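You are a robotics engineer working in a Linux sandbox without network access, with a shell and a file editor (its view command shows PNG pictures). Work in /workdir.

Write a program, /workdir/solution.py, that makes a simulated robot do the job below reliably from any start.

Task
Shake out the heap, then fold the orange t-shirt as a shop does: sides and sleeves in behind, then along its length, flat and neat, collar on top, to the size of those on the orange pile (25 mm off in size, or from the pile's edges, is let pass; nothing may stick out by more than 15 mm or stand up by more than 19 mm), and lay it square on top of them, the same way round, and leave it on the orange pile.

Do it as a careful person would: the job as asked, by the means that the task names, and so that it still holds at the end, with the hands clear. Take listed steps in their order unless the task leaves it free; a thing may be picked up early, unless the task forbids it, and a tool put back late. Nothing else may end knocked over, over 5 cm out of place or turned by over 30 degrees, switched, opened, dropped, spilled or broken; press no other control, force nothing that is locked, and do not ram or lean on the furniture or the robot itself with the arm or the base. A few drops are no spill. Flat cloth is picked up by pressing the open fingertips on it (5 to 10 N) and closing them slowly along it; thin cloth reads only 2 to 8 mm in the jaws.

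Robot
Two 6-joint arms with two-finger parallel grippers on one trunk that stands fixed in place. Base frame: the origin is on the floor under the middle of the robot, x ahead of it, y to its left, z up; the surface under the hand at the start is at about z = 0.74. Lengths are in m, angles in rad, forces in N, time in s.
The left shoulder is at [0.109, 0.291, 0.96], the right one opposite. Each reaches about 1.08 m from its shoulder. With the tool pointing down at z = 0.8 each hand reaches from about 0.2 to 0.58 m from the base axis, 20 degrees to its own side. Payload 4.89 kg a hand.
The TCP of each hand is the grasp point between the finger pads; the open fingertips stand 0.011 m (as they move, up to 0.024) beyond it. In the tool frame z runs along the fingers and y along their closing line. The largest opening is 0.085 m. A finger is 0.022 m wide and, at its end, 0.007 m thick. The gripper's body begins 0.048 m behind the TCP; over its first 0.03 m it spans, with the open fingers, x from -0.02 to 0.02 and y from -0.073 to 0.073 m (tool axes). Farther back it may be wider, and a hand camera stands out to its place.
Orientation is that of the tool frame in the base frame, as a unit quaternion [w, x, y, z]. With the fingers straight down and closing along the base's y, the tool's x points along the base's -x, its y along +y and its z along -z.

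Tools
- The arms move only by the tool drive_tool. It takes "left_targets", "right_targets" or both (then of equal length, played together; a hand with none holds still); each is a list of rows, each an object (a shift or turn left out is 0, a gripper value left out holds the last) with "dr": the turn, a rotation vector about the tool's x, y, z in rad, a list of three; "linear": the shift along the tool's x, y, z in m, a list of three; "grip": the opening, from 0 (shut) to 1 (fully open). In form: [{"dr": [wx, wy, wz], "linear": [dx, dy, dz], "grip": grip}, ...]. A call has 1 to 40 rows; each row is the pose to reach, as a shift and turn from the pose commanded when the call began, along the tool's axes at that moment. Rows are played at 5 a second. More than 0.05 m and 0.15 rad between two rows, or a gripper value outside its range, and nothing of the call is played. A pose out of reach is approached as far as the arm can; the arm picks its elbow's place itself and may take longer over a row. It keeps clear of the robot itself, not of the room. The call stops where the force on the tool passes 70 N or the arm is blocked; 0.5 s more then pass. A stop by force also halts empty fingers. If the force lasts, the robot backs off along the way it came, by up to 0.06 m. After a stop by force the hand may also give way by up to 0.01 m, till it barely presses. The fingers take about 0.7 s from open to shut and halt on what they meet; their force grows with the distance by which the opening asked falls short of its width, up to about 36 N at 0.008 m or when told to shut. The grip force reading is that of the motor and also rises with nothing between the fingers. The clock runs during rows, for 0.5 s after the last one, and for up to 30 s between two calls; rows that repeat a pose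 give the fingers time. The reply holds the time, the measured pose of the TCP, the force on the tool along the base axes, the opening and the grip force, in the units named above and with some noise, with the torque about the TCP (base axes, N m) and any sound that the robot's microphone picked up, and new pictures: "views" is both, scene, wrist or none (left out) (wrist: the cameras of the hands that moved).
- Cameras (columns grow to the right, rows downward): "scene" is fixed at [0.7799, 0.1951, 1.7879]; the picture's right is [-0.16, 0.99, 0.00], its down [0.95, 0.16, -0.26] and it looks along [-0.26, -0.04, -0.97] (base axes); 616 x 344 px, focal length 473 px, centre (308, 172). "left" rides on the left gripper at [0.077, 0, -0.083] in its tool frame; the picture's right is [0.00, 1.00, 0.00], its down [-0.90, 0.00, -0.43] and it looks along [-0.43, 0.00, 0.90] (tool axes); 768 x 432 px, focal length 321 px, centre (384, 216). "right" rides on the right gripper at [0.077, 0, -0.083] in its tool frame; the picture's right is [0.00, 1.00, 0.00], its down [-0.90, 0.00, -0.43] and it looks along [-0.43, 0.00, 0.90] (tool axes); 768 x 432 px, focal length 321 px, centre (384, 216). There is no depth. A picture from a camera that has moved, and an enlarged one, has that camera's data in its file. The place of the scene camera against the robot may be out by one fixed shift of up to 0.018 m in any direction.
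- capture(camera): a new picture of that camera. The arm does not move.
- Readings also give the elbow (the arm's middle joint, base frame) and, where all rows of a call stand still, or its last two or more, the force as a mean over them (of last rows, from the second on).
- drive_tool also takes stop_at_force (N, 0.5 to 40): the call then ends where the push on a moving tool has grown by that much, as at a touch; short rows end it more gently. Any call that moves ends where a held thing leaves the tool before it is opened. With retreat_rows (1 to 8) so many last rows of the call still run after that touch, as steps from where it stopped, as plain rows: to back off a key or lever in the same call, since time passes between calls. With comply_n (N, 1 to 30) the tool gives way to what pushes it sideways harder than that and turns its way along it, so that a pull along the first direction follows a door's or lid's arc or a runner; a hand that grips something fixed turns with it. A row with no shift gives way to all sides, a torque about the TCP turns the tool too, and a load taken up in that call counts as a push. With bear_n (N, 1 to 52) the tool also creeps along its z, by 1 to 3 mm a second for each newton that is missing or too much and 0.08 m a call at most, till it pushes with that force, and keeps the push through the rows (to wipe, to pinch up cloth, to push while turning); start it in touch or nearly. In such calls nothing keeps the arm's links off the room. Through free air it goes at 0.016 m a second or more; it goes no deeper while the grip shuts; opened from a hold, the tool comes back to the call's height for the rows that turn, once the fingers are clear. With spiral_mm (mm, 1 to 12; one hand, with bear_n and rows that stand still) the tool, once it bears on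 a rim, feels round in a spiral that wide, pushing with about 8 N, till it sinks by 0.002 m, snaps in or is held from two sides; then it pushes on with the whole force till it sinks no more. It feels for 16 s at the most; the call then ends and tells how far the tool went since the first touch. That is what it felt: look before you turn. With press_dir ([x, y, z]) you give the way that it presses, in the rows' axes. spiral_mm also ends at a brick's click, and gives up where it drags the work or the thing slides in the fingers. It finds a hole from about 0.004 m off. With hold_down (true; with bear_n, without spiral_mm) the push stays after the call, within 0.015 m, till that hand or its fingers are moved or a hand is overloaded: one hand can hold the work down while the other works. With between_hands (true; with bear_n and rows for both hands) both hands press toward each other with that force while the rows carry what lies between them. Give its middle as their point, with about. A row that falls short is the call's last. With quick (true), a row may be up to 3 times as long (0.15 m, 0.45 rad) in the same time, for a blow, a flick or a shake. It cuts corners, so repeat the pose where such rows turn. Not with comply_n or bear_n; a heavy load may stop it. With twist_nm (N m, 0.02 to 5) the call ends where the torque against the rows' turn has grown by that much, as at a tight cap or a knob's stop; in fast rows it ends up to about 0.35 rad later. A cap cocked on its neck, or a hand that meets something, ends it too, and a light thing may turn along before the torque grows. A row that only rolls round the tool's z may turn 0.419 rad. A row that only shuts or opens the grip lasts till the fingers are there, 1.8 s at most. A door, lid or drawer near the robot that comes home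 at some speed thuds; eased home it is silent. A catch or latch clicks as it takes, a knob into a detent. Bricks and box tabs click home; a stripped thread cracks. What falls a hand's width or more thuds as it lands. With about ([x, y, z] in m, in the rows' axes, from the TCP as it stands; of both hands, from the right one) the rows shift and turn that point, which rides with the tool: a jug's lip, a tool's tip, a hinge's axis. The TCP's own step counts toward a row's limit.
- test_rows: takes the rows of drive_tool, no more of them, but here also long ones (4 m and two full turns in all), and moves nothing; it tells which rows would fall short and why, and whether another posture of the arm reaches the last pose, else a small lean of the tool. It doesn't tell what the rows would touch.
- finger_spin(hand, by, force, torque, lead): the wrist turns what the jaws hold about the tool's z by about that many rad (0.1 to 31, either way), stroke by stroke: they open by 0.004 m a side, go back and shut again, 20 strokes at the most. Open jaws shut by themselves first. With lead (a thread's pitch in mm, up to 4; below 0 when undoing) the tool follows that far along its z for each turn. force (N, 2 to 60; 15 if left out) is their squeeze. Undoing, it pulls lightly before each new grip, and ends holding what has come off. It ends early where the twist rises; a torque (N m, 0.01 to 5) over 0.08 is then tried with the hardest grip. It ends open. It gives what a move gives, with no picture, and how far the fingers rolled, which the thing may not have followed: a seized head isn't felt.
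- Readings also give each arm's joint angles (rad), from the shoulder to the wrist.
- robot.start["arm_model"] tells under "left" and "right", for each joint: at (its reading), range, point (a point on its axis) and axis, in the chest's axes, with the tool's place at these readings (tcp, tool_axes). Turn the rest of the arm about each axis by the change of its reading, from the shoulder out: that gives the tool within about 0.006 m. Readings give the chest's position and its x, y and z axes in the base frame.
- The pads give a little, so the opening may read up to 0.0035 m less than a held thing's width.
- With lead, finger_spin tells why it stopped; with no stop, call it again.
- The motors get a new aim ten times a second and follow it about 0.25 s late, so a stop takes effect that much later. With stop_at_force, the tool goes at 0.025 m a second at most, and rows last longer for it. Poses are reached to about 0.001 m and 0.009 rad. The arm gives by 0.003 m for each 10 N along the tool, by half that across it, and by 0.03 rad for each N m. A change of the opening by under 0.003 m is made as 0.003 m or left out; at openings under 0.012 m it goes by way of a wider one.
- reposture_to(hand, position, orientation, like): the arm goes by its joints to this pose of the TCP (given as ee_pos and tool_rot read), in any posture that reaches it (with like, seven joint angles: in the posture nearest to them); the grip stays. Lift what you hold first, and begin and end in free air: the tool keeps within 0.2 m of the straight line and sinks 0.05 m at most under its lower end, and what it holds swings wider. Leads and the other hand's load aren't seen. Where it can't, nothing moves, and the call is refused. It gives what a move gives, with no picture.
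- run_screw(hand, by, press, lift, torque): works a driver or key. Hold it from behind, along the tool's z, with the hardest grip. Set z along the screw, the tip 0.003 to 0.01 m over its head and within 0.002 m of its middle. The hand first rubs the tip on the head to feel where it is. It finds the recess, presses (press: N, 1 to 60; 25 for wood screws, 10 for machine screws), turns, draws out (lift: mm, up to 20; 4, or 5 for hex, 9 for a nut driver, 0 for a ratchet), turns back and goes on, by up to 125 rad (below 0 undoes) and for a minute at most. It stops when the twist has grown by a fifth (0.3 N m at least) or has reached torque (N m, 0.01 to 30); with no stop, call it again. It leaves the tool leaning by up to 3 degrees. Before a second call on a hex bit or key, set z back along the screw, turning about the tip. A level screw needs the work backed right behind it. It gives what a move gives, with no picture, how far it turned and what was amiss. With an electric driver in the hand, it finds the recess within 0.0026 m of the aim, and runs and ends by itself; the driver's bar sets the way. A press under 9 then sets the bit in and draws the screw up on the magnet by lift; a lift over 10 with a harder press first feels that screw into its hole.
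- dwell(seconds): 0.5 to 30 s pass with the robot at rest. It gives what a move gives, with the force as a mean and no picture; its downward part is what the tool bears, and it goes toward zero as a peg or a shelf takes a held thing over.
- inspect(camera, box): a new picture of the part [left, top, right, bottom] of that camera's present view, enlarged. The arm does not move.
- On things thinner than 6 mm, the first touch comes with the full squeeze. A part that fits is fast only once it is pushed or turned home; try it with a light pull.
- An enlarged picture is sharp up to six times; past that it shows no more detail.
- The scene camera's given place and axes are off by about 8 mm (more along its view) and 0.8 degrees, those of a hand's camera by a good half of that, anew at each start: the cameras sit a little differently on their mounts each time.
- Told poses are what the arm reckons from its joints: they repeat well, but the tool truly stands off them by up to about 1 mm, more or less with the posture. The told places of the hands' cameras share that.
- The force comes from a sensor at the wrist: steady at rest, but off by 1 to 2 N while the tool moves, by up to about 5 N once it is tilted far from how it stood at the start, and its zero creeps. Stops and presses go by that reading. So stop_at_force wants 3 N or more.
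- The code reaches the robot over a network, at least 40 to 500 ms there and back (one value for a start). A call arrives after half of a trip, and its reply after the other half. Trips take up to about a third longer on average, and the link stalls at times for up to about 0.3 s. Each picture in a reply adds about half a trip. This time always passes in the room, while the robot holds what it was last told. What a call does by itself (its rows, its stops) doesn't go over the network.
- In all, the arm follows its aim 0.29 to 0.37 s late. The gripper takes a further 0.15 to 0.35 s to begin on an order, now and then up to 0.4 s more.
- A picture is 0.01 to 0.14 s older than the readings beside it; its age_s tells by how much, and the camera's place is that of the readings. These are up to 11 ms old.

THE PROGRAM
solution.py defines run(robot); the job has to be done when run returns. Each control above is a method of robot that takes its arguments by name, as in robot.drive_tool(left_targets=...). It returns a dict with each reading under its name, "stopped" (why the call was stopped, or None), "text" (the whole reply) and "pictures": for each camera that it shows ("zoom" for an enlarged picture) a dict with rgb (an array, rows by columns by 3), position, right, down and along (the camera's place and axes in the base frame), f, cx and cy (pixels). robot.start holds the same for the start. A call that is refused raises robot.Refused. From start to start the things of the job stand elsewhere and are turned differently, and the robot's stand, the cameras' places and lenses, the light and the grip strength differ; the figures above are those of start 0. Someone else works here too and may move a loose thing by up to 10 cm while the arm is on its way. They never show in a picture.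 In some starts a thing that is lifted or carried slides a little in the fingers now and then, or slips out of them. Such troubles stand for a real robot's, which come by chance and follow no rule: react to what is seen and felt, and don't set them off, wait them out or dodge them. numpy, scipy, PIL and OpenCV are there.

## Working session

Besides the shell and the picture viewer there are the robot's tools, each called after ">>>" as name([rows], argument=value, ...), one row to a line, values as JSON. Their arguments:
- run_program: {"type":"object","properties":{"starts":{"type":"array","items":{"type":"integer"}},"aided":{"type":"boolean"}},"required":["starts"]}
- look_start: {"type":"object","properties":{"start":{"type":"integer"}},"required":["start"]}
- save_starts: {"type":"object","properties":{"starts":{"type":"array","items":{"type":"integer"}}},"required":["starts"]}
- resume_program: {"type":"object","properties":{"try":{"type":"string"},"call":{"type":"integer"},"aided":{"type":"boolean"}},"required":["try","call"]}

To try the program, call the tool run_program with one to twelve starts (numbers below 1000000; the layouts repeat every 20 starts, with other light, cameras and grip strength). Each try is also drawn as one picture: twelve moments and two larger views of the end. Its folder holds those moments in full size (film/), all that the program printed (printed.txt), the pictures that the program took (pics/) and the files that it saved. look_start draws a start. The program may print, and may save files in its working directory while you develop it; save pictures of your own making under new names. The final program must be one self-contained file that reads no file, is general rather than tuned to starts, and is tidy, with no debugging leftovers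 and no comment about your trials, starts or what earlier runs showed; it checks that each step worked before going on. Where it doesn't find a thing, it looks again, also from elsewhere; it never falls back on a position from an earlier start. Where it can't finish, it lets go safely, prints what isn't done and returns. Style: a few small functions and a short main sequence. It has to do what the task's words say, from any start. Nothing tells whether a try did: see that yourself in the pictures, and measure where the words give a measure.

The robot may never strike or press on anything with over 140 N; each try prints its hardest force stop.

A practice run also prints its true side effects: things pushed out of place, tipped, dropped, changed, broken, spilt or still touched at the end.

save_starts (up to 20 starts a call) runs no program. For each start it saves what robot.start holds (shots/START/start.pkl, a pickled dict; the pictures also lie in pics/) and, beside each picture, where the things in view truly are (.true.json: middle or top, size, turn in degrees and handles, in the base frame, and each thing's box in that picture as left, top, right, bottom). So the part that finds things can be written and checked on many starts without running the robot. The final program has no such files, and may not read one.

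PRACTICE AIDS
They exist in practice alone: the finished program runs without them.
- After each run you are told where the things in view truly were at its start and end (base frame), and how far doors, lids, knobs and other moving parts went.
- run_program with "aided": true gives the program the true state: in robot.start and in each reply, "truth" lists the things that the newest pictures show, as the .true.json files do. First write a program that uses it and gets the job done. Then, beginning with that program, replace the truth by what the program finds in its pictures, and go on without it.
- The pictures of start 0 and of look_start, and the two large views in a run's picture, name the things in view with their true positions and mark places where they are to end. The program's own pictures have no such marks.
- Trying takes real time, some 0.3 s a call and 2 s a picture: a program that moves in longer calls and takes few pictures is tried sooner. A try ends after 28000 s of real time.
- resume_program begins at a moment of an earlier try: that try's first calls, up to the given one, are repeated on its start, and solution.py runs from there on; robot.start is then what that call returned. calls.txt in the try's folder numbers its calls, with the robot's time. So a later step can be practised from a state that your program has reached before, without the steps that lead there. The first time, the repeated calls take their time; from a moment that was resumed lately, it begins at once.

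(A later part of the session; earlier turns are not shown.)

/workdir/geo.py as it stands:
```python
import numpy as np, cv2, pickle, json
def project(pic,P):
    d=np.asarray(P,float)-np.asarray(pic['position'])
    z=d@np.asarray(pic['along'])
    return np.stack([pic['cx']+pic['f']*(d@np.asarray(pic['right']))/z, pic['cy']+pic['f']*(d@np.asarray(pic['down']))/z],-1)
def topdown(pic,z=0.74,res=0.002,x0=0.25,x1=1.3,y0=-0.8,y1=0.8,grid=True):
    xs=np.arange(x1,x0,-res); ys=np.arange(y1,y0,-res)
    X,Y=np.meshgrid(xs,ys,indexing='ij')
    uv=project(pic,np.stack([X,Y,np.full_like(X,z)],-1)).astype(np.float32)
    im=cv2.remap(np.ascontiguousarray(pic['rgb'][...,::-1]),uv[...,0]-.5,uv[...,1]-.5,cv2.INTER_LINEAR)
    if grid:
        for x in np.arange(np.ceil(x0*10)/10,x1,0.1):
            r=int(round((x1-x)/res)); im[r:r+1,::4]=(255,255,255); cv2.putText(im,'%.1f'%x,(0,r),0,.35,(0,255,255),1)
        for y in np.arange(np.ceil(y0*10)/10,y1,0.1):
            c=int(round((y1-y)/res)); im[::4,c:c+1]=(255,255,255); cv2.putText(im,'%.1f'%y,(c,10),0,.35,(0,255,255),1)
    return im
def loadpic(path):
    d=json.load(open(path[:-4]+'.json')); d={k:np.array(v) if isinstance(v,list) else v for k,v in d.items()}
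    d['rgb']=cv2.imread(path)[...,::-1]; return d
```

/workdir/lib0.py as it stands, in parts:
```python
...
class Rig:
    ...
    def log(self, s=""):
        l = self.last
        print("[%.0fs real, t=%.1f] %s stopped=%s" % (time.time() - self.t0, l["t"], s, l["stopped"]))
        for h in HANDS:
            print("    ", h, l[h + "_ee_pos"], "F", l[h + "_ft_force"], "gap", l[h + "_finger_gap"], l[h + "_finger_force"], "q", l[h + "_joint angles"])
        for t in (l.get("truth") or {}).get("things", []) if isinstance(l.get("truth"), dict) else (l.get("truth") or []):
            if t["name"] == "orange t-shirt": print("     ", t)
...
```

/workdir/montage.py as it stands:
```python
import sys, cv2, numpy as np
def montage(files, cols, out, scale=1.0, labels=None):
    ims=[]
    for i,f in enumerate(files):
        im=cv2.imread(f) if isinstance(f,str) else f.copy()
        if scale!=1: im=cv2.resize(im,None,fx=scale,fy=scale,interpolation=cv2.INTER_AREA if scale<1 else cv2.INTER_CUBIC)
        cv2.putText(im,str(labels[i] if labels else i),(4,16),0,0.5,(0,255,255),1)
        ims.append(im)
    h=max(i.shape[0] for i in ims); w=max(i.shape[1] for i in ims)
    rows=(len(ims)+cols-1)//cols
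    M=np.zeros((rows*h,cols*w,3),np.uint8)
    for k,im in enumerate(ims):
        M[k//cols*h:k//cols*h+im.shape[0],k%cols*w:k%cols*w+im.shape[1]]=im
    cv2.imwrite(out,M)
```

View /workdir/v/a.png

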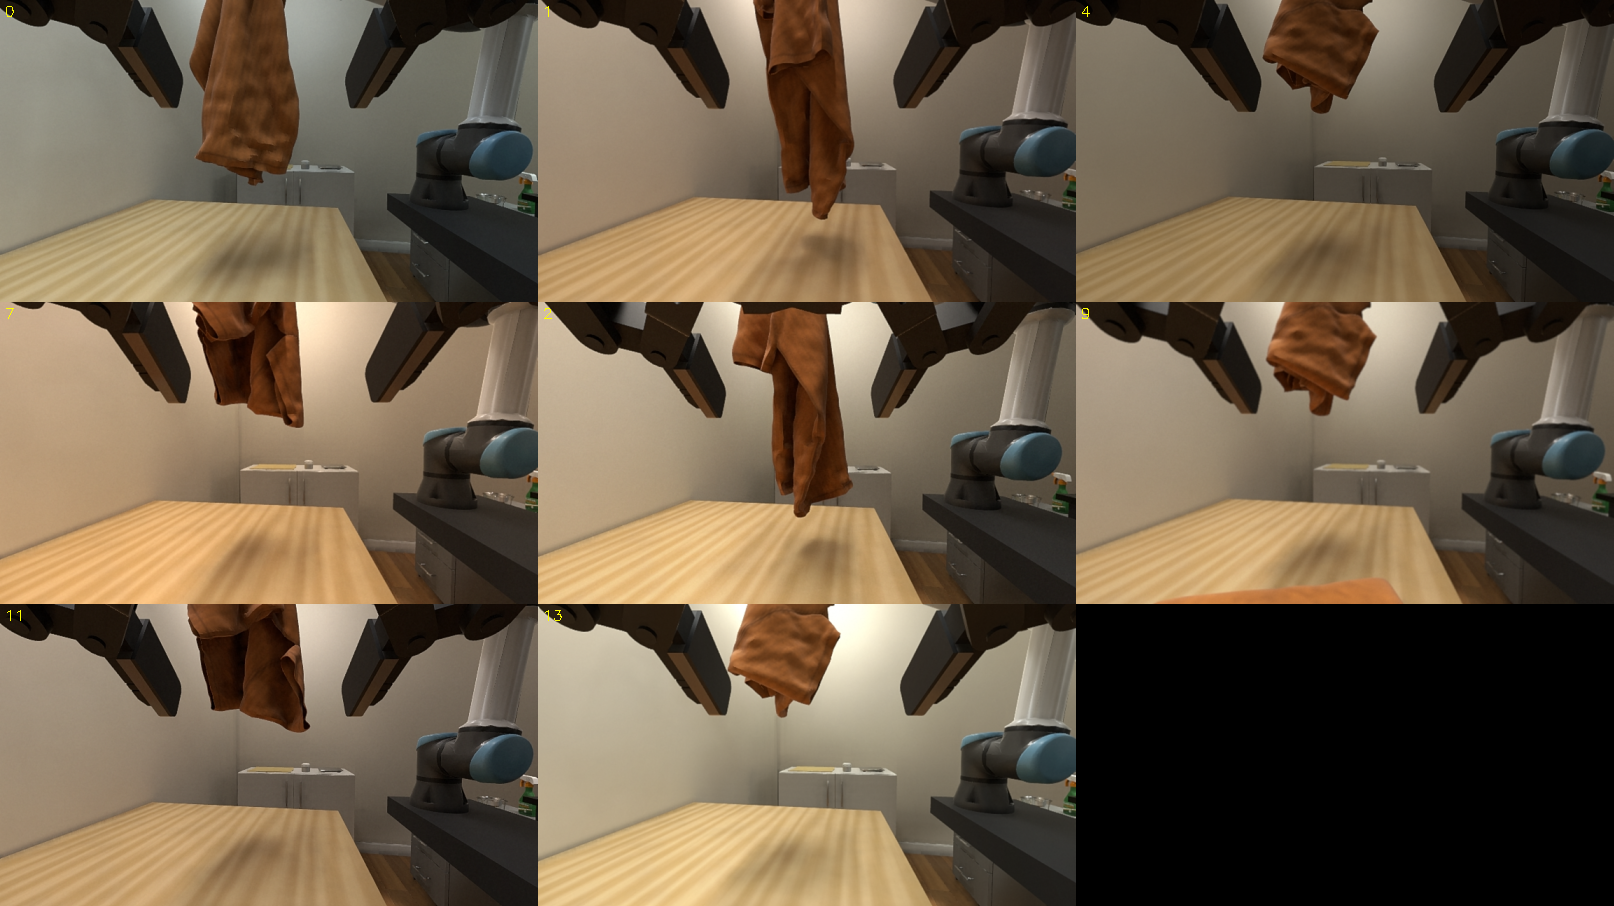

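>>> run_program(starts=[0,1,2,3,4,5,7,9,10,11,13,16], aided=true)

```text
start 0: the program ran to its end; ended at 53 s after 16 calls; force stops 0; side effects: none; picture: runs/004_start0/film.png
truly, at the start (base frame, m): orange pile top [0.593, 0.326, 0.79], turned -97.0 degrees; orange t-shirt middle [0.6, -0.112, 0.794], its own corners (two of the hem, then the upper outer ends) [[0.518, -0.073, 0.742], [0.543, -0.09, 0.742], [0.512, -0.16, 0.766], [0.523, -0.153, 0.741]], the middle of its top edge [0.63, -0.121, 0.827], 10% lying open; folded orange t-shirt middle [0.586, 0.323, 0.775], turned -96.0 degrees; folded orange t-shirt middle [0.602, 0.32, 0.755], turned -98.0 degrees; polishing cloth middle [0.715, 0.607, 0.759], its own corners [[0.86, 0.567, 0.741], [0.738, 0.556, 0.741], [0.621, 0.708, 0.758], [0.714, 0.569, 0.782]], 23% lying open; shirt board middle [0.593, 0.326, 0.743], turned -97.0 degrees
truly, at the end (base frame, m): orange pile top [0.593, 0.326, 0.79], turned -97.0 degrees; orange t-shirt middle [0.523, -0.187, 0.752], its own corners (two of the hem, then the upper outer ends) [[0.431, 0.164, 0.744], [0.506, 0.12, 0.742], [0.608, -0.422, 0.743], [0.746, -0.313, 0.749]], the middle of its top edge [0.4, -0.445, 0.742], 41% lying open

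start 1: the program ran to its end; ended at 86 s after 24 calls; force stops 0; side effects: none; picture: runs/004_start1/film.png
truly, at the start (base frame, m): orange pile top [0.585, 0.332, 0.79], turned -87.0 degrees; orange t-shirt middle [0.616, -0.108, 0.794], its own corners (two of the hem, then the upper outer ends) [[0.698, -0.147, 0.742], [0.673, -0.13, 0.742], [0.704, -0.06, 0.766], [0.693, -0.067, 0.741]], the middle of its top edge [0.586, -0.099, 0.827], 10% lying open; folded orange t-shirt middle [0.579, 0.327, 0.775], turned -86.0 degrees; folded orange t-shirt middle [0.594, 0.336, 0.755], turned -89.0 degrees; shirt board middle [0.585, 0.332, 0.743], turned -87.0 degrees; polishing cloth middle [0.715, 0.607, 0.759], its own corners [[0.86, 0.567, 0.741], [0.738, 0.556, 0.741], [0.621, 0.708, 0.758], [0.714, 0.569, 0.782]], 23% lying open
truly, at the end (base frame, m): orange pile top [0.585, 0.332, 0.79], turned -87.0 degrees; orange t-shirt middle [0.581, -0.199, 0.748], its own corners (two of the hem, then the upper outer ends) [[0.877, -0.454, 0.742], [0.908, 0.029, 0.75], [0.401, 0.092, 0.748], [0.416, -0.52, 0.752]], the middle of its top edge [0.587, -0.191, 0.761], 68% lying open

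start 2: the program ran to its end; ended at 60 s after 16 calls; force stops 0; side effects: none; picture: runs/004_start2/film.png
truly, at the start (base frame, m): orange pile top [0.589, 0.296, 0.79], turned -82.0 degrees; orange t-shirt middle [0.616, -0.108, 0.794], its own corners (two of the hem, then the upper outer ends) [[0.698, -0.147, 0.742], [0.673, -0.13, 0.742], [0.704, -0.06, 0.766], [0.693, -0.067, 0.741]], the middle of its top edge [0.586, -0.099, 0.827], 10% lying open; folded orange t-shirt middle [0.583, 0.291, 0.775], turned -80.0 degrees; folded orange t-shirt middle [0.597, 0.306, 0.755], turned -83.0 degrees; shirt board middle [0.589, 0.296, 0.743], turned -82.0 degrees; polishing cloth middle [0.715, 0.607, 0.759], its own corners [[0.86, 0.567, 0.741], [0.738, 0.556, 0.741], [0.621, 0.708, 0.758], [0.714, 0.569, 0.782]], 23% lying open
truly, at the end (base frame, m): orange pile top [0.589, 0.296, 0.79], turned -82.0 degrees; orange t-shirt middle [0.501, -0.213, 0.748], its own corners (two of the hem, then the upper outer ends) [[0.745, -0.02, 0.743], [0.361, 0.166, 0.75], [0.736, -0.201, 0.743], [0.527, -0.511, 0.741]], the middle of its top edge [0.485, -0.472, 0.742], 54% lying open

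start 3: the program ran to its end; ended at 59 s after 16 calls; force stops 0; side effects: none; picture: runs/004_start3/film.png
truly, at the start (base frame, m): orange pile top [0.578, 0.222, 0.79], turned -83.0 degrees; orange t-shirt middle [0.6, -0.112, 0.794], its own corners (two of the hem, then the upper outer ends) [[0.518, -0.073, 0.742], [0.543, -0.09, 0.742], [0.512, -0.16, 0.766], [0.523, -0.153, 0.741]], the middle of its top edge [0.63, -0.121, 0.827], 10% lying open; folded orange t-shirt middle [0.572, 0.217, 0.775], turned -81.0 degrees; polishing cloth middle [0.715, 0.607, 0.759], its own corners [[0.86, 0.567, 0.741], [0.738, 0.556, 0.741], [0.621, 0.708, 0.758], [0.714, 0.569, 0.782]], 23% lying open; folded orange t-shirt middle [0.586, 0.232, 0.755], turned -84.0 degrees; shirt board middle [0.578, 0.222, 0.743], turned -83.0 degrees
truly, at the end (base frame, m): orange pile top [0.578, 0.222, 0.79], turned -83.0 degrees; orange t-shirt middle [0.524, -0.195, 0.76], its own corners (two of the hem, then the upper outer ends) [[0.431, 0.129, 0.787], [0.459, 0.056, 0.792], [0.69, -0.379, 0.744], [0.635, -0.326, 0.741]], the middle of its top edge [0.382, -0.459, 0.747], 35% lying open

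start 4: the program ran to its end; ended at 52 s after 16 calls; force stops 0; side effects: none; picture: runs/004_start4/film.png
truly, at the start (base frame, m): orange pile top [0.579, 0.306, 0.79], turned -80.0 degrees; orange t-shirt middle [0.6, -0.087, 0.784], its own corners (two of the hem, then the upper outer ends) [[0.506, -0.095, 0.743], [0.61, -0.069, 0.742], [0.519, -0.212, 0.752], [0.531, -0.028, 0.741]], the middle of its top edge [0.709, -0.119, 0.744], 12% lying open; folded orange t-shirt middle [0.573, 0.301, 0.775], turned -79.0 degrees; folded orange t-shirt middle [0.586, 0.315, 0.755], turned -81.0 degrees; shirt board middle [0.579, 0.306, 0.743], turned -80.0 degrees; polishing cloth middle [0.715, 0.607, 0.759], its own corners [[0.86, 0.567, 0.741], [0.738, 0.556, 0.741], [0.621, 0.708, 0.758], [0.713, 0.57, 0.782]], 23% lying open
truly, at the end (base frame, m): orange pile top [0.579, 0.306, 0.79], turned -80.0 degrees; orange t-shirt middle [0.557, -0.171, 0.748], its own corners (two of the hem, then the upper outer ends) [[0.712, -0.245, 0.742], [0.371, -0.539, 0.737], [0.824, -0.329, 0.741], [0.407, 0.175, 0.761]], the middle of its top edge [0.718, 0.029, 0.742], 60% lying open

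start 5: the program ran to its end; ended at 59 s after 16 calls; force stops 0; side effects: none; picture: runs/004_start5/film.png
truly, at the start (base frame, m): orange pile top [0.599, 0.312, 0.79], turned -87.0 degrees; orange t-shirt middle [0.6, -0.112, 0.794], its own corners (two of the hem, then the upper outer ends) [[0.518, -0.073, 0.742], [0.543, -0.09, 0.742], [0.512, -0.16, 0.766], [0.523, -0.153, 0.741]], the middle of its top edge [0.63, -0.121, 0.827], 10% lying open; folded orange t-shirt middle [0.592, 0.307, 0.775], turned -85.0 degrees; folded orange t-shirt middle [0.607, 0.317, 0.755], turned -88.0 degrees; shirt board middle [0.599, 0.312, 0.743], turned -87.0 degrees; polishing cloth middle [0.715, 0.607, 0.759], its own corners [[0.86, 0.567, 0.741], [0.738, 0.556, 0.741], [0.621, 0.708, 0.758], [0.714, 0.569, 0.782]], 23% lying open
truly, at the end (base frame, m): orange pile top [0.599, 0.312, 0.79], turned -87.0 degrees; orange t-shirt middle [0.514, -0.19, 0.751], its own corners (two of the hem, then the upper outer ends) [[0.432, 0.163, 0.755], [0.507, 0.122, 0.742], [0.624, -0.42, 0.749], [0.731, -0.325, 0.745]], the middle of its top edge [0.377, -0.446, 0.742], 41% lying open

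start 7: the program ran to its end; ended at 63 s after 16 calls; force stops 0; side effects: none; picture: runs/004_start7/film.png
truly, at the start (base frame, m): orange pile top [0.583, 0.347, 0.79], turned -84.0 degrees; orange t-shirt middle [0.616, -0.132, 0.784], its own corners (two of the hem, then the upper outer ends) [[0.71, -0.124, 0.743], [0.606, -0.151, 0.742], [0.697, -0.007, 0.752], [0.685, -0.192, 0.741]], the middle of its top edge [0.507, -0.101, 0.744], 12% lying open; folded orange t-shirt middle [0.577, 0.342, 0.775], turned -83.0 degrees; folded orange t-shirt middle [0.592, 0.355, 0.755], turned -85.0 degrees; shirt board middle [0.583, 0.347, 0.743], turned -84.0 degrees
truly, at the end (base frame, m): orange pile top [0.583, 0.347, 0.79], turned -84.0 degrees; orange t-shirt middle [0.564, -0.175, 0.746], its own corners (two of the hem, then the upper outer ends) [[0.398, -0.556, 0.727], [0.724, -0.277, 0.758], [0.381, 0.173, 0.743], [0.856, -0.331, 0.747]], the middle of its top edge [0.722, 0.027, 0.742], 62% lying open

start 9: the program ran to its end; ended at 66 s after 16 calls; force stops 0; side effects: none; picture: runs/004_start9/film.png
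truly, at the start (base frame, m): orange pile top [0.593, 0.215, 0.79], turned -72.0 degrees; orange t-shirt middle [0.6, -0.087, 0.784], its own corners (two of the hem, then the upper outer ends) [[0.506, -0.095, 0.743], [0.61, -0.069, 0.742], [0.519, -0.213, 0.752], [0.531, -0.028, 0.741]], the middle of its top edge [0.709, -0.119, 0.744], 12% lying open; folded orange t-shirt middle [0.588, 0.209, 0.775], turned -71.0 degrees; folded orange t-shirt middle [0.599, 0.215, 0.755], turned -74.0 degrees; shirt board middle [0.593, 0.215, 0.743], turned -72.0 degrees
truly, at the end (base frame, m): orange pile top [0.593, 0.215, 0.79], turned -72.0 degrees; orange t-shirt middle [0.556, -0.133, 0.757], its own corners (two of the hem, then the upper outer ends) [[0.402, -0.511, 0.742], [0.763, -0.396, 0.742], [0.669, 0.131, 0.788], [0.752, -0.065, 0.745]], the middle of its top edge [0.445, 0.127, 0.787], 51% lying open

start 10: the program ran to its end; ended at 57 s after 16 calls; force stops 0; side effects: none; picture: runs/004_start10/film.png
truly, at the start (base frame, m): orange pile top [0.594, 0.255, 0.79], turned -73.0 degrees; orange t-shirt middle [0.616, -0.108, 0.794], its own corners (two of the hem, then the upper outer ends) [[0.698, -0.147, 0.742], [0.673, -0.13, 0.742], [0.704, -0.06, 0.766], [0.693, -0.067, 0.741]], the middle of its top edge [0.586, -0.099, 0.827], 10% lying open; folded orange t-shirt middle [0.589, 0.249, 0.775], turned -72.0 degrees; folded orange t-shirt middle [0.6, 0.257, 0.755], turned -75.0 degrees; shirt board middle [0.594, 0.255, 0.743], turned -73.0 degrees
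truly, at the end (base frame, m): orange pile top [0.594, 0.255, 0.79], turned -73.0 degrees; orange t-shirt middle [0.519, -0.202, 0.748], its own corners (two of the hem, then the upper outer ends) [[0.749, -0.053, 0.746], [0.393, 0.189, 0.742], [0.781, -0.13, 0.743], [0.476, -0.483, 0.766]], the middle of its top edge [0.567, -0.446, 0.742], 54% lying open

start 11: the program ran to its end; ended at 60 s after 16 calls; force stops 0; side effects: none; picture: runs/004_start11/film.png
truly, at the start (base frame, m): orange pile top [0.558, 0.331, 0.79], turned -89.0 degrees; orange t-shirt middle [0.616, -0.133, 0.784], its own corners (two of the hem, then the upper outer ends) [[0.71, -0.125, 0.743], [0.606, -0.151, 0.742], [0.697, -0.007, 0.752], [0.685, -0.192, 0.741]], the middle of its top edge [0.507, -0.101, 0.744], 12% lying open; folded orange t-shirt middle [0.551, 0.327, 0.775], turned -87.0 degrees; folded orange t-shirt middle [0.567, 0.334, 0.755], turned -90.0 degrees; shirt board middle [0.558, 0.331, 0.743], turned -89.0 degrees; polishing cloth middle [0.715, 0.607, 0.759], its own corners [[0.86, 0.567, 0.741], [0.738, 0.556, 0.741], [0.621, 0.708, 0.758], [0.714, 0.569, 0.782]], 23% lying open
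truly, at the end (base frame, m): orange pile top [0.558, 0.331, 0.79], turned -89.0 degrees; orange t-shirt middle [0.562, -0.171, 0.748], its own corners (two of the hem, then the upper outer ends) [[0.389, -0.543, 0.748], [0.719, -0.266, 0.761], [0.357, 0.162, 0.757], [0.824, -0.328, 0.743]], the middle of its top edge [0.705, 0.029, 0.742], 55% lying open

start 13: the program ran to its end; ended at 91 s after 24 calls; force stops 0; side effects: none; picture: runs/004_start13/film.png
truly, at the start (base frame, m): orange pile top [0.594, 0.293, 0.79], turned -97.0 degrees; orange t-shirt middle [0.6, -0.087, 0.784], its own corners (two of the hem, then the upper outer ends) [[0.506, -0.095, 0.743], [0.61, -0.069, 0.742], [0.519, -0.213, 0.752], [0.531, -0.028, 0.741]], the middle of its top edge [0.709, -0.119, 0.744], 12% lying open; folded orange t-shirt middle [0.588, 0.289, 0.775], turned -96.0 degrees; polishing cloth middle [0.715, 0.607, 0.759], its own corners [[0.86, 0.567, 0.741], [0.738, 0.556, 0.741], [0.621, 0.708, 0.758], [0.714, 0.569, 0.782]], 23% lying open; folded orange t-shirt middle [0.604, 0.287, 0.755], turned -99.0 degrees; shirt board middle [0.594, 0.293, 0.743], turned -97.0 degrees
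truly, at the end (base frame, m): orange pile top [0.594, 0.293, 0.79], turned -97.0 degrees; orange t-shirt middle [0.511, -0.075, 0.757], its own corners (two of the hem, then the upper outer ends) [[0.393, -0.017, 0.761], [0.41, -0.426, 0.742], [0.548, -0.057, 0.769], [0.762, -0.032, 0.743]], the middle of its top edge [0.579, 0.135, 0.742], 34% lying open

start 16: the program ran to its end; ended at 58 s after 16 calls; force stops 0; side effects: none; picture: runs/004_start16/film.png
truly, at the start (base frame, m): orange pile top [0.572, 0.356, 0.79], turned -94.0 degrees; orange t-shirt middle [0.616, -0.133, 0.784], its own corners (two of the hem, then the upper outer ends) [[0.71, -0.125, 0.743], [0.606, -0.151, 0.742], [0.697, -0.007, 0.752], [0.685, -0.192, 0.741]], the middle of its top edge [0.507, -0.101, 0.744], 12% lying open; folded orange t-shirt middle [0.565, 0.352, 0.775], turned -93.0 degrees; folded orange t-shirt middle [0.582, 0.351, 0.755], turned -96.0 degrees; shirt board middle [0.572, 0.356, 0.743], turned -94.0 degrees; polishing cloth middle [0.715, 0.607, 0.759], its own corners [[0.86, 0.567, 0.741], [0.738, 0.556, 0.741], [0.621, 0.708, 0.758], [0.714, 0.569, 0.782]], 23% lying open
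truly, at the end (base frame, m): orange pile top [0.572, 0.356, 0.79], turned -94.0 degrees; orange t-shirt middle [0.549, -0.181, 0.747], its own corners (two of the hem, then the upper outer ends) [[0.401, -0.553, 0.761], [0.7, -0.283, 0.753], [0.38, 0.185, 0.754], [0.812, -0.33, 0.741]], the middle of its top edge [0.707, 0.021, 0.742], 61% lying open
```

```bash
cd /workdir; for s in 0 1 2 3 4 5 7 9 10 11 13 16; do echo == $s $(grep -E "variant|length|off the|too close" runs/004_start$s/log.txt | sed 's/low.*length//' | cut -c1-22| tr '\n' ' '; grep real runs/004_start$s/log.txt | tail -1); done; cat runs/004_start0/log.txt | cut -c1-190
```

```text
== 0 variant 0.6 2 0.5123999999999813 0.5994418604650953 too close [1182s real, t=52.8] released stopped=None
== 1 variant 0.4 2 0.605624999999978 0.7251923076922812 [1447s real, t=85.6] released stopped=None
== 2 variant 0.6 0 0.6088124999999782 0.7102653061224251 corner off the free ta [1163s real, t=60.0] released stopped=None
== 3 variant 0.4 2 0.521863636363618 0.6114545454545233 too close [1261s real, t=58.7] released stopped=None
== 4 variant 0.6 2 0.38353846153844806 0.7520999999999726 corner off the free ta [1094s real, t=52.3] released stopped=None
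== 5 variant 0.6 2 0.5332799999999807 0.6021176470588019 too close [1238s real, t=59.0] released stopped=None
== 7 variant 0.4 2 0.4223571428571271 0.7432499999999729 corner off the free ta [1235s real, t=62.5] released stopped=None
== 9 variant 0.4 2 0.3596666666666537 0.6652499999999761 corner off the free ta [1237s real, t=65.2] released stopped=None
== 10 variant 0.6 0 0.5998499999999786 0.6866249999999754 corner off the free ta [1225s real, t=57.0] released stopped=None
== 11 variant 0.6 0 0.42560869565215764 0.7193333333333072 corner off the free ta [1168s real, t=59.6] released stopped=None
== 13 variant 0.6 0 0.39861538461536994 0.7339999999999733 [1437s real, t=90.7] released stopped=None
== 16 variant 0.4 0 0.42268749999998567 0.7283478260869303 corner off the free ta [1190s real, t=57.6] released stopped=None
variant 0.6 2
{'left': np.float32(0.26585728), 'right': np.float32(0.33101386), 'scene': np.float32(0.32370883)}
[273s real, t=6.8] down stopped=None
     left [0.599, 0.4814, 1.1099] F [-0.2, 0.6, 0.1] gap 0.0853 0.1
     right [0.6007, -0.1125, 0.8105] F [0.0, -0.3, 3.8] gap 0.0097 30.9
      own [[0.518, -0.072, 0.742], [0.545, -0.09, 0.741], [0.51, -0.165, 0.766], [0.522, -0.154, 0.741]] neck [0.615, -0.103, 0.787] top 0.871 open 0.1
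[369s real, t=9.9] hang stopped=None
     left [0.4997, 0.2602, 1.0204] F [-1.3, 0.4, -1.1] gap 0.0853 0.0
     right [0.5607, -0.101, 1.4501] F [1.2, 1.6, -0.9] gap 0.0092 29.3
      own [[0.495, -0.061, 0.967], [0.593, -0.094, 0.937], [0.578, -0.12, 1.144], [0.518, -0.101, 1.244]] neck [0.588, -0.088, 1.453] top 1.486 open 0.08
low [ 0.57945228 -0.09794191  0.9377    ] length 0.5123999999999813
[454s real, t=13.6] laid stopped=None
     left [0.5579, -0.1205, 0.9291] F [-0.4, 0.6, -1.1] gap 0.0853 0.0
     right [0.5606, -0.4212, 1.0819] F [1.4, 0.5, 0.2] gap 0.0092 29.0
      own [[0.5, -0.141, 0.742], [0.607, -0.134, 0.742], [0.597, -0.456, 0.774], [0.529, -0.393, 0.87]] neck [0.588, -0.408, 1.085] top 1.118 open 0.18
tip [ 0.59925228 -0.1292      0.746     ] [ 0.59941954 -0.15099405  0.746     ]
[494s real, t=15.4] over stopped=None
     left [0.5999, -0.1511, 0.7691] F [-0.7, 1.1, 2.9] gap 0.0517 1.5
     right [0.5606, -0.4209, 1.0821] F [1.3, 1.4, 0.3] gap 0.0092 28.8
      own [[0.5, -0.14, 0.742], [0.608, -0.132, 0.741], [0.594, -0.436, 0.773], [0.532, -0.394, 0.87]] neck [0.588, -0.408, 1.085] top 1.118 open 0.18
[606s real, t=20.3] pinched stopped=None
     left [0.6001, -0.1512, 0.7708] F [1.0, -0.5, 7.1] gap 0.0053 22.0
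     right [0.5605, -0.4207, 1.0822] F [1.1, 1.5, -0.1] gap 0.0092 29.0
      own [[0.517, -0.131, 0.742], [0.609, -0.131, 0.741], [0.593, -0.435, 0.773], [0.533, -0.391, 0.869]] neck [0.588, -0.408, 1.085] top 1.118 open 0.17
[669s real, t=22.7] swap stopped=None
     left [0.5603, -0.0524, 1.2473] F [-0.9, 0.6, -2.2] gap 0.0048 21.5
     right [0.5601, -0.4495, 1.1503] F [1.0, 0.3, -0.5] gap 0.0088 28.1
      own [[0.594, -0.016, 1.156], [0.619, -0.006, 1.112], [0.543, -0.438, 0.832], [0.535, -0.44, 0.924]] neck [0.579, -0.427, 1.142] top 1.26 open 0.16
[748s real, t=26.7] hang stopped=None
     left [0.5586, -0.1405, 1.6597] F [-2.9, -0.5, -3.1] gap 0.0048 21.6
     right [0.5002, -0.5009, 1.0199] F [0.9, -0.1, 0.6] gap 0.0853 0.1
      own [[0.593, -0.111, 1.582], [0.636, -0.093, 1.56], [0.6, -0.117, 1.089], [0.529, -0.124, 1.127]] neck [0.563, -0.216, 1.062] top 1.685 open 0.08
low [ 0.59984675 -0.14707455  1.06025814] length 0.5994418604650953
[828s real, t=31.5] laid stopped=None
     left [0.5578, 0.1793, 1.1702] F [-1.3, -0.6, -2.8] gap 0.0044 36.1
     right [0.5602, -0.1208, 0.9288] F [-0.3, 0.0, 0.5] gap 0.0853 0.0
      own [[0.579, 0.198, 1.078], [0.616, 0.224, 1.054], [0.598, -0.114, 0.741], [0.54, -0.042, 0.741]] neck [0.552, -0.203, 0.745] top 1.192 open 0.2
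tip [ 0.60795786 -0.23688889  0.746     ] [ 0.61011849 -0.21340217  0.746     ]
[857s real, t=33.6] over stopped=None
     left [0.5579, 0.1791, 1.1701] F [-1.9, -0.3, -2.9] gap 0.0044 36.0
     right [0.611, -0.2128, 0.7675] F [-0.3, -0.2, 0.8] gap 0.0512 0.1
      own [[0.579, 0.198, 1.078], [0.617, 0.224, 1.054], [0.598, -0.114, 0.741], [0.54, -0.043, 0.741]] neck [0.552, -0.202, 0.742] top 1.192 open 0.2
[942s real, t=39.0] pinched stopped=None
     left [0.5578, 0.1793, 1.1702] F [-1.7, -0.4, -3.1] gap 0.0044 35.3
     right [0.6117, -0.2122, 0.7663] F [1.5, 0.0, 5.6] gap 0.004 22.7
      own [[0.579, 0.198, 1.078], [0.617, 0.224, 1.055], [0.598, -0.114, 0.741], [0.54, -0.043, 0.741]] neck [0.572, -0.207, 0.743] top 1.192 open 0.2
[1001s real, t=42.0] stretched stopped=None
     left [0.5508, 0.0954, 1.2501] F [0.4, 0.7, -2.4] gap 0.0044 35.9
     right [0.5521, -0.4335, 1.2484] F [0.2, 1.0, -1.3] gap 0.004 22.8
      own [[0.544, 0.139, 1.115], [0.554, 0.111, 1.072], [0.539, -0.429, 0.988], [0.515, -0.322, 0.84]] neck [0.559, -0.432, 1.189] top 1.248 open 0.18
[1064s real, t=44.9] shaken stopped=None
     left [0.8606, 0.0938, 1.2202] F [0.0, 0.3, -1.8] gap 0.0044 35.6
     right [0.8601, -0.4351, 1.2203] F [-0.1, 0.6, 0.0] gap 0.004 23.3
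      own [[0.828, 0.138, 1.101], [0.842, 0.107, 1.05], [0.919, -0.413, 0.961], [0.949, -0.291, 0.831]] neck [0.879, -0.437, 1.164] top 1.221 open 0.18
[1147s real, t=48.9] laid stopped=None
     left [0.3806, 0.0938, 0.8302] F [0.5, 0.7, -1.8] gap 0.0044 35.8
     right [0.3816, -0.4353, 0.8288] F [1.0, 0.1, 0.4] gap 0.004 23.3
      own [[0.43, 0.163, 0.744], [0.506, 0.119, 0.742], [0.608, -0.421, 0.743], [0.746, -0.313, 0.749]] neck [0.4, -0.44, 0.781] top 0.83 open 0.39
[1182s real, t=52.8] released stopped=None
     left [0.4197, 0.2211, 1.1982] F [-0.1, 0.5, -1.4] gap 0.0853 0.0
     right [0.4211, -0.6196, 1.1993] F [1.0, 0.4, 0.3] gap 0.0853 0.0
      own [[0.431, 0.164, 0.744], [0.506, 0.12, 0.742], [0.608, -0.422, 0.743], [0.746, -0.313, 0.749]] neck [0.4, -0.445, 0.742] top 0.793 open 0.41
too close
```

```bash
cd /workdir; cat > top.py <<'E'
import sys,glob,re,ast
from geo import *; from montage import *
def owns(run):
    L=[l for l in open(run+'/log.txt') if 'own [' in l]
    if not L: return []
    m=re.search(r'own (\[\[.*\]\]) neck (\[.*?\])',L[-1]); return ast.literal_eval(m[1])+[ast.literal_eval(m[2])]
if __name__=='__main__':
    pre=sys.argv[1]; ims=[];lab=[]
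    for r in sorted(glob.glob(f'runs/{pre}_start*'),key=lambda r:int(r.split('start')[1])):
        p=loadpic(sorted(glob.glob(r+'/pics/*scene.png'))[-1]); res=.002
        im=topdown(p,x0=.28,x1=1.05,y0=-.62,y1=.3,res=res,grid=False)
        for k,P in enumerate(owns(r)):
            cv2.circle(im,(int((.3-P[1])/res),int((1.05-P[0])/res)),4,[(255,0,0),(255,255,0),(0,255,0),(0,255,255),(255,0,255)][k],-1)
        ims.append(im); lab.append(r.split('start')[1])
    montage(ims,4,'v/a.png',labels=lab)
E
python3 top.py 004; python3 - <<'E'
import glob,re,ast,numpy as np
A=[]
for f in glob.glob('/workdir/runs/004*/log.txt'):
    for l in open(f):
        m=re.search(r'own (\[\[.*\]\]) neck (\[.*?\])',l)
        if m: A.append(ast.literal_eval(m[1])+[ast.literal_eval(m[2])])
A=np.array(A); print(np.linalg.norm(A[:,:,None]-A[:,None],axis=-1).max(0).round(3))
E
grep -A2 pinched runs/004_start*/log.txt | grep gap | awk '$5+0<0.8 {print $1,$2,$5,$9,$11,$12}' | cut -c15- | tr '\n' ';'
```

```text
[[0.    0.484 0.738 0.573 0.667]
 [0.484 0.    0.582 0.758 0.676]
 [0.738 0.582 0.    0.703 0.382]
 [0.573 0.758 0.703 0.    0.384]
 [0.667 0.676 0.382 0.384 0.   ]]
0/log.txt- left 0.7708] 7.1] 0.0053 22.0;0/log.txt- right 0.7663] 5.6] 0.004 22.7;1/log.txt- left 0.7681] 6.9] 0.006 5.7;1/log.txt- right 0.7671] 6.6] 0.0036 31.1;1/log.txt- left 0.7668] 7.3] 0.0056 3.7;1/log.txt- right 0.7675] 7.3] 0.006 4.6;10/log.txt- left 0.7658] 6.5] 0.0032 40.1;10/log.txt- right 0.7672] 7.3] 0.006 5.8;11/log.txt- left 0.7669] 6.6] 0.0037 28.9;11/log.txt- right 0.7659] 8.9] 0.0052 30.3;13/log.txt- left 0.7656] 7.1] 0.0039 18.5;13/log.txt- right 0.7669] 6.8] 0.006 5.1;13/log.txt- left 0.7675] 7.0] 0.0053 16.2;13/log.txt- right 0.767] 5.8] 0.0076 4.3;16/log.txt- left 0.7662] 8.1] 0.003 34.7;16/log.txt- right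 0.7676] 7.1] 0.0072 5.8;2/log.txt- left 0.7663] 6.4] 0.0076 3.4;2/log.txt- right 0.7678] 8.2] 0.0084 4.2;3/log.txt- left 0.7721] 7.0] 0.008 7.0;3/log.txt- right 0.7689] 7.4] 0.0065 4.5;4/log.txt- left 0.766] 8.0] 0.0083 2.2;4/log.txt- right 0.7664] 7.2] 0.004 21.2;5/log.txt- left 0.772] 8.0] 0.0059 17.6;5/log.txt- right 0.7661] 7.9] 0.0063 3.4;7/log.txt- left 0.7666] 6.5] 0.0067 2.7;7/log.txt- right 0.7678] 7.3] 0.0073 3.3;9/log.txt- left 0.7703] 6.5] 0.0076 9.7;9/log.txt- right 0.767] 7.6] 0.0043 4.4;
```

View /workdir/v/a.png

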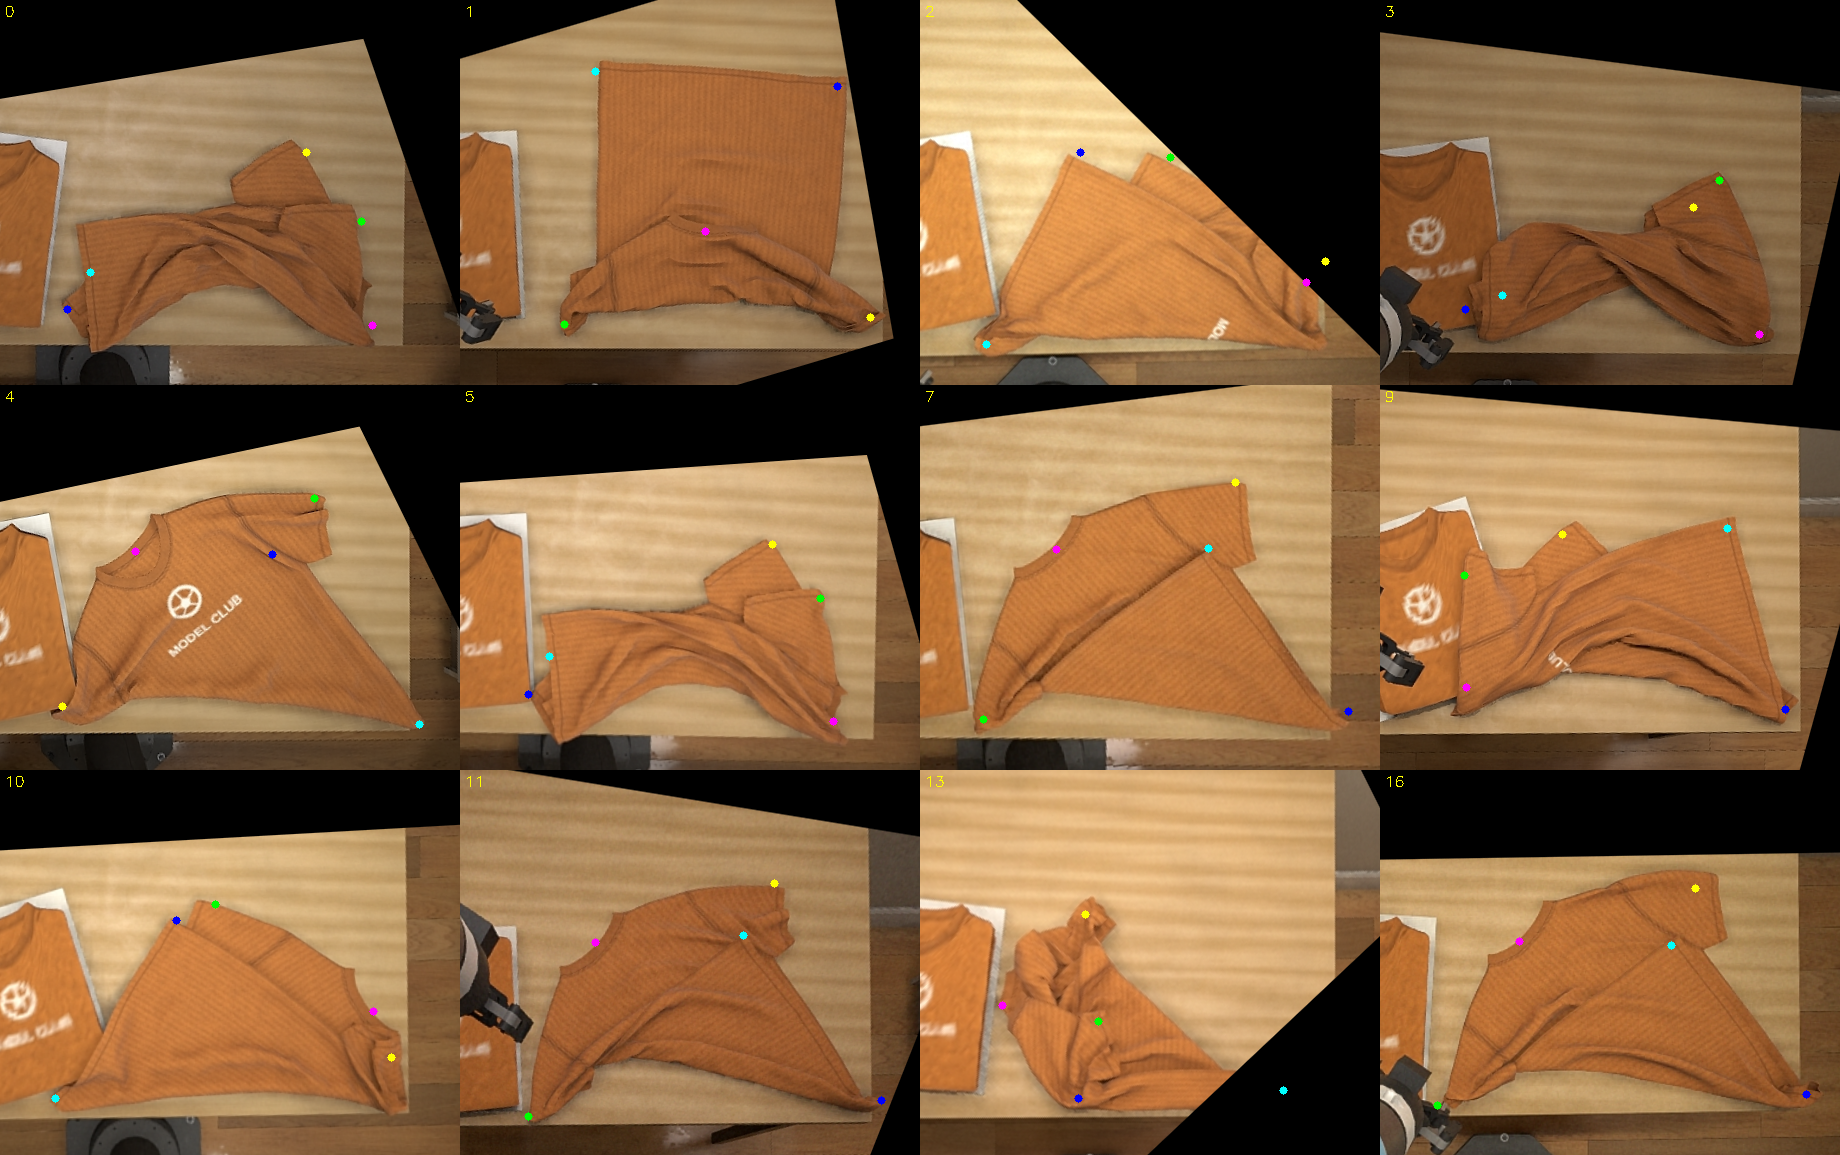

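```bash
cd /workdir; ls runs/004_start4/pics | grep png | tr '\n' ' '; for s in 1 4 7 11 16; do tail -5 runs/004_start$s/log.txt | grep own | tail -1 | sed 's/.*top/top/'; done; cat runs/004_start4/calls.txt | tr '\n' ';'; python3 -c "
from montage import *
import glob
r='runs/004_start4/pics/'
L=sorted(glob.glob(r+'*left.png'));R=sorted(glob.glob(r+'*right.png'))
f=L[1:]+R[1:];montage(f,4,'v/a.png',labels=[x[-13:] for x in f],scale=.6)
"
```

```text
000_left.png 000_right.png 000_scene.png 004_left.png 005_left.png 005_right.png 005_scene.png 007_left.png 012_right.png 013_left.png 013_right.png 013_scene.png 015_right.png 017_left.png 017_right.png 017_scene.png 019_left.png 019_right.png 019_scene.png 020_left.png 020_right.png 020_scene.png top 0.778 open 0.68
top 0.793 open 0.6
top 0.771 open 0.62
top 0.778 open 0.55
top 0.779 open 0.61
1 6.1 s drive_tool;2 9.0 s drive_tool;3 9.0 s capture;4 13.0 s drive_tool;5 14.7 s drive_tool;6 23.7 s drive_tool;7 25.8 s drive_tool;8 29.7 s drive_tool;9 29.7 s capture;10 33.1 s drive_tool;11 34.7 s drive_tool;12 39.2 s drive_tool;13 41.9 s drive_tool;14 44.8 s drive_tool;15 48.7 s drive_tool;16 52.3 s drive_tool;
```

View /workdir/v/a.png

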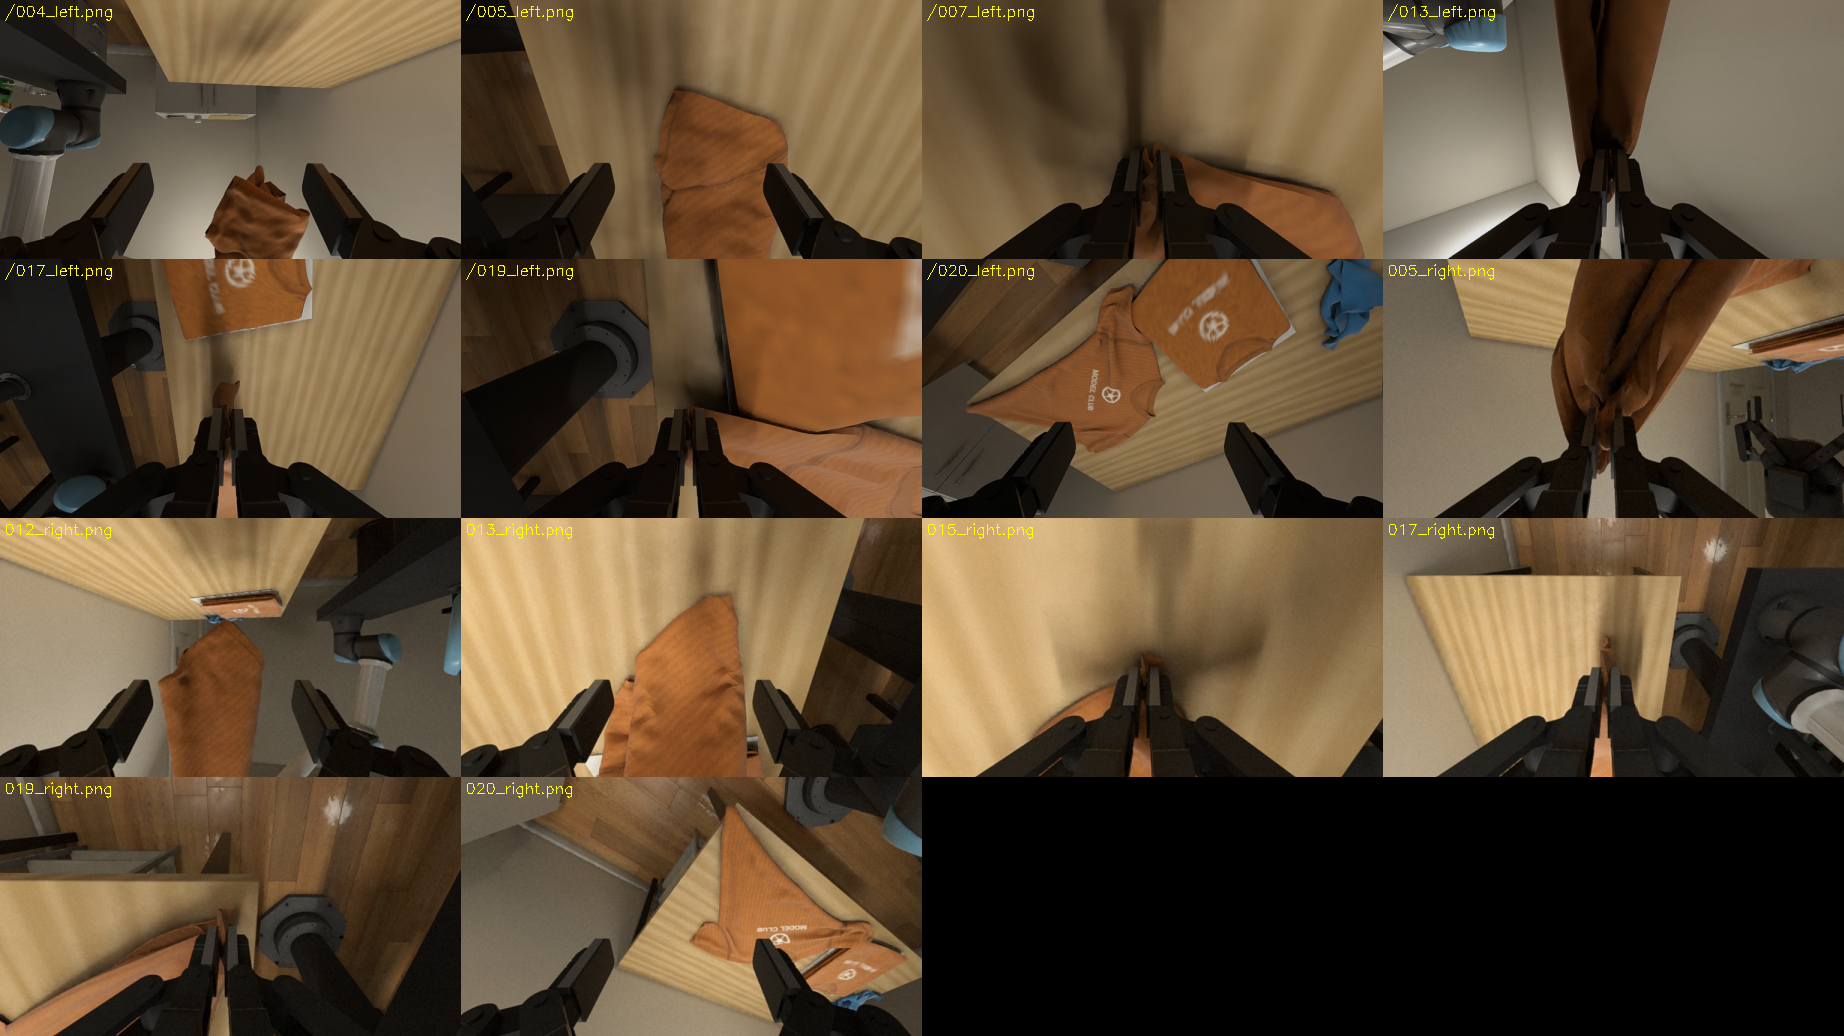

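```bash
cd /workdir; python3 - <<'E'
from geo import *; from montage import *; import glob
ims=[]
for s,c in ((7,'scene'),(16,'scene'),(7,'left'),(4,'left')):
    p=loadpic(sorted(glob.glob(f'runs/004_start{s}/pics/*{c}.png'))[-1])
    ims.append(topdown(p,z=.743,x0=.33,x1=.95,y0=-.6,y1=.25,res=.001))
montage(ims,2,'v/a.png')
E
```

```text
(no output)
```

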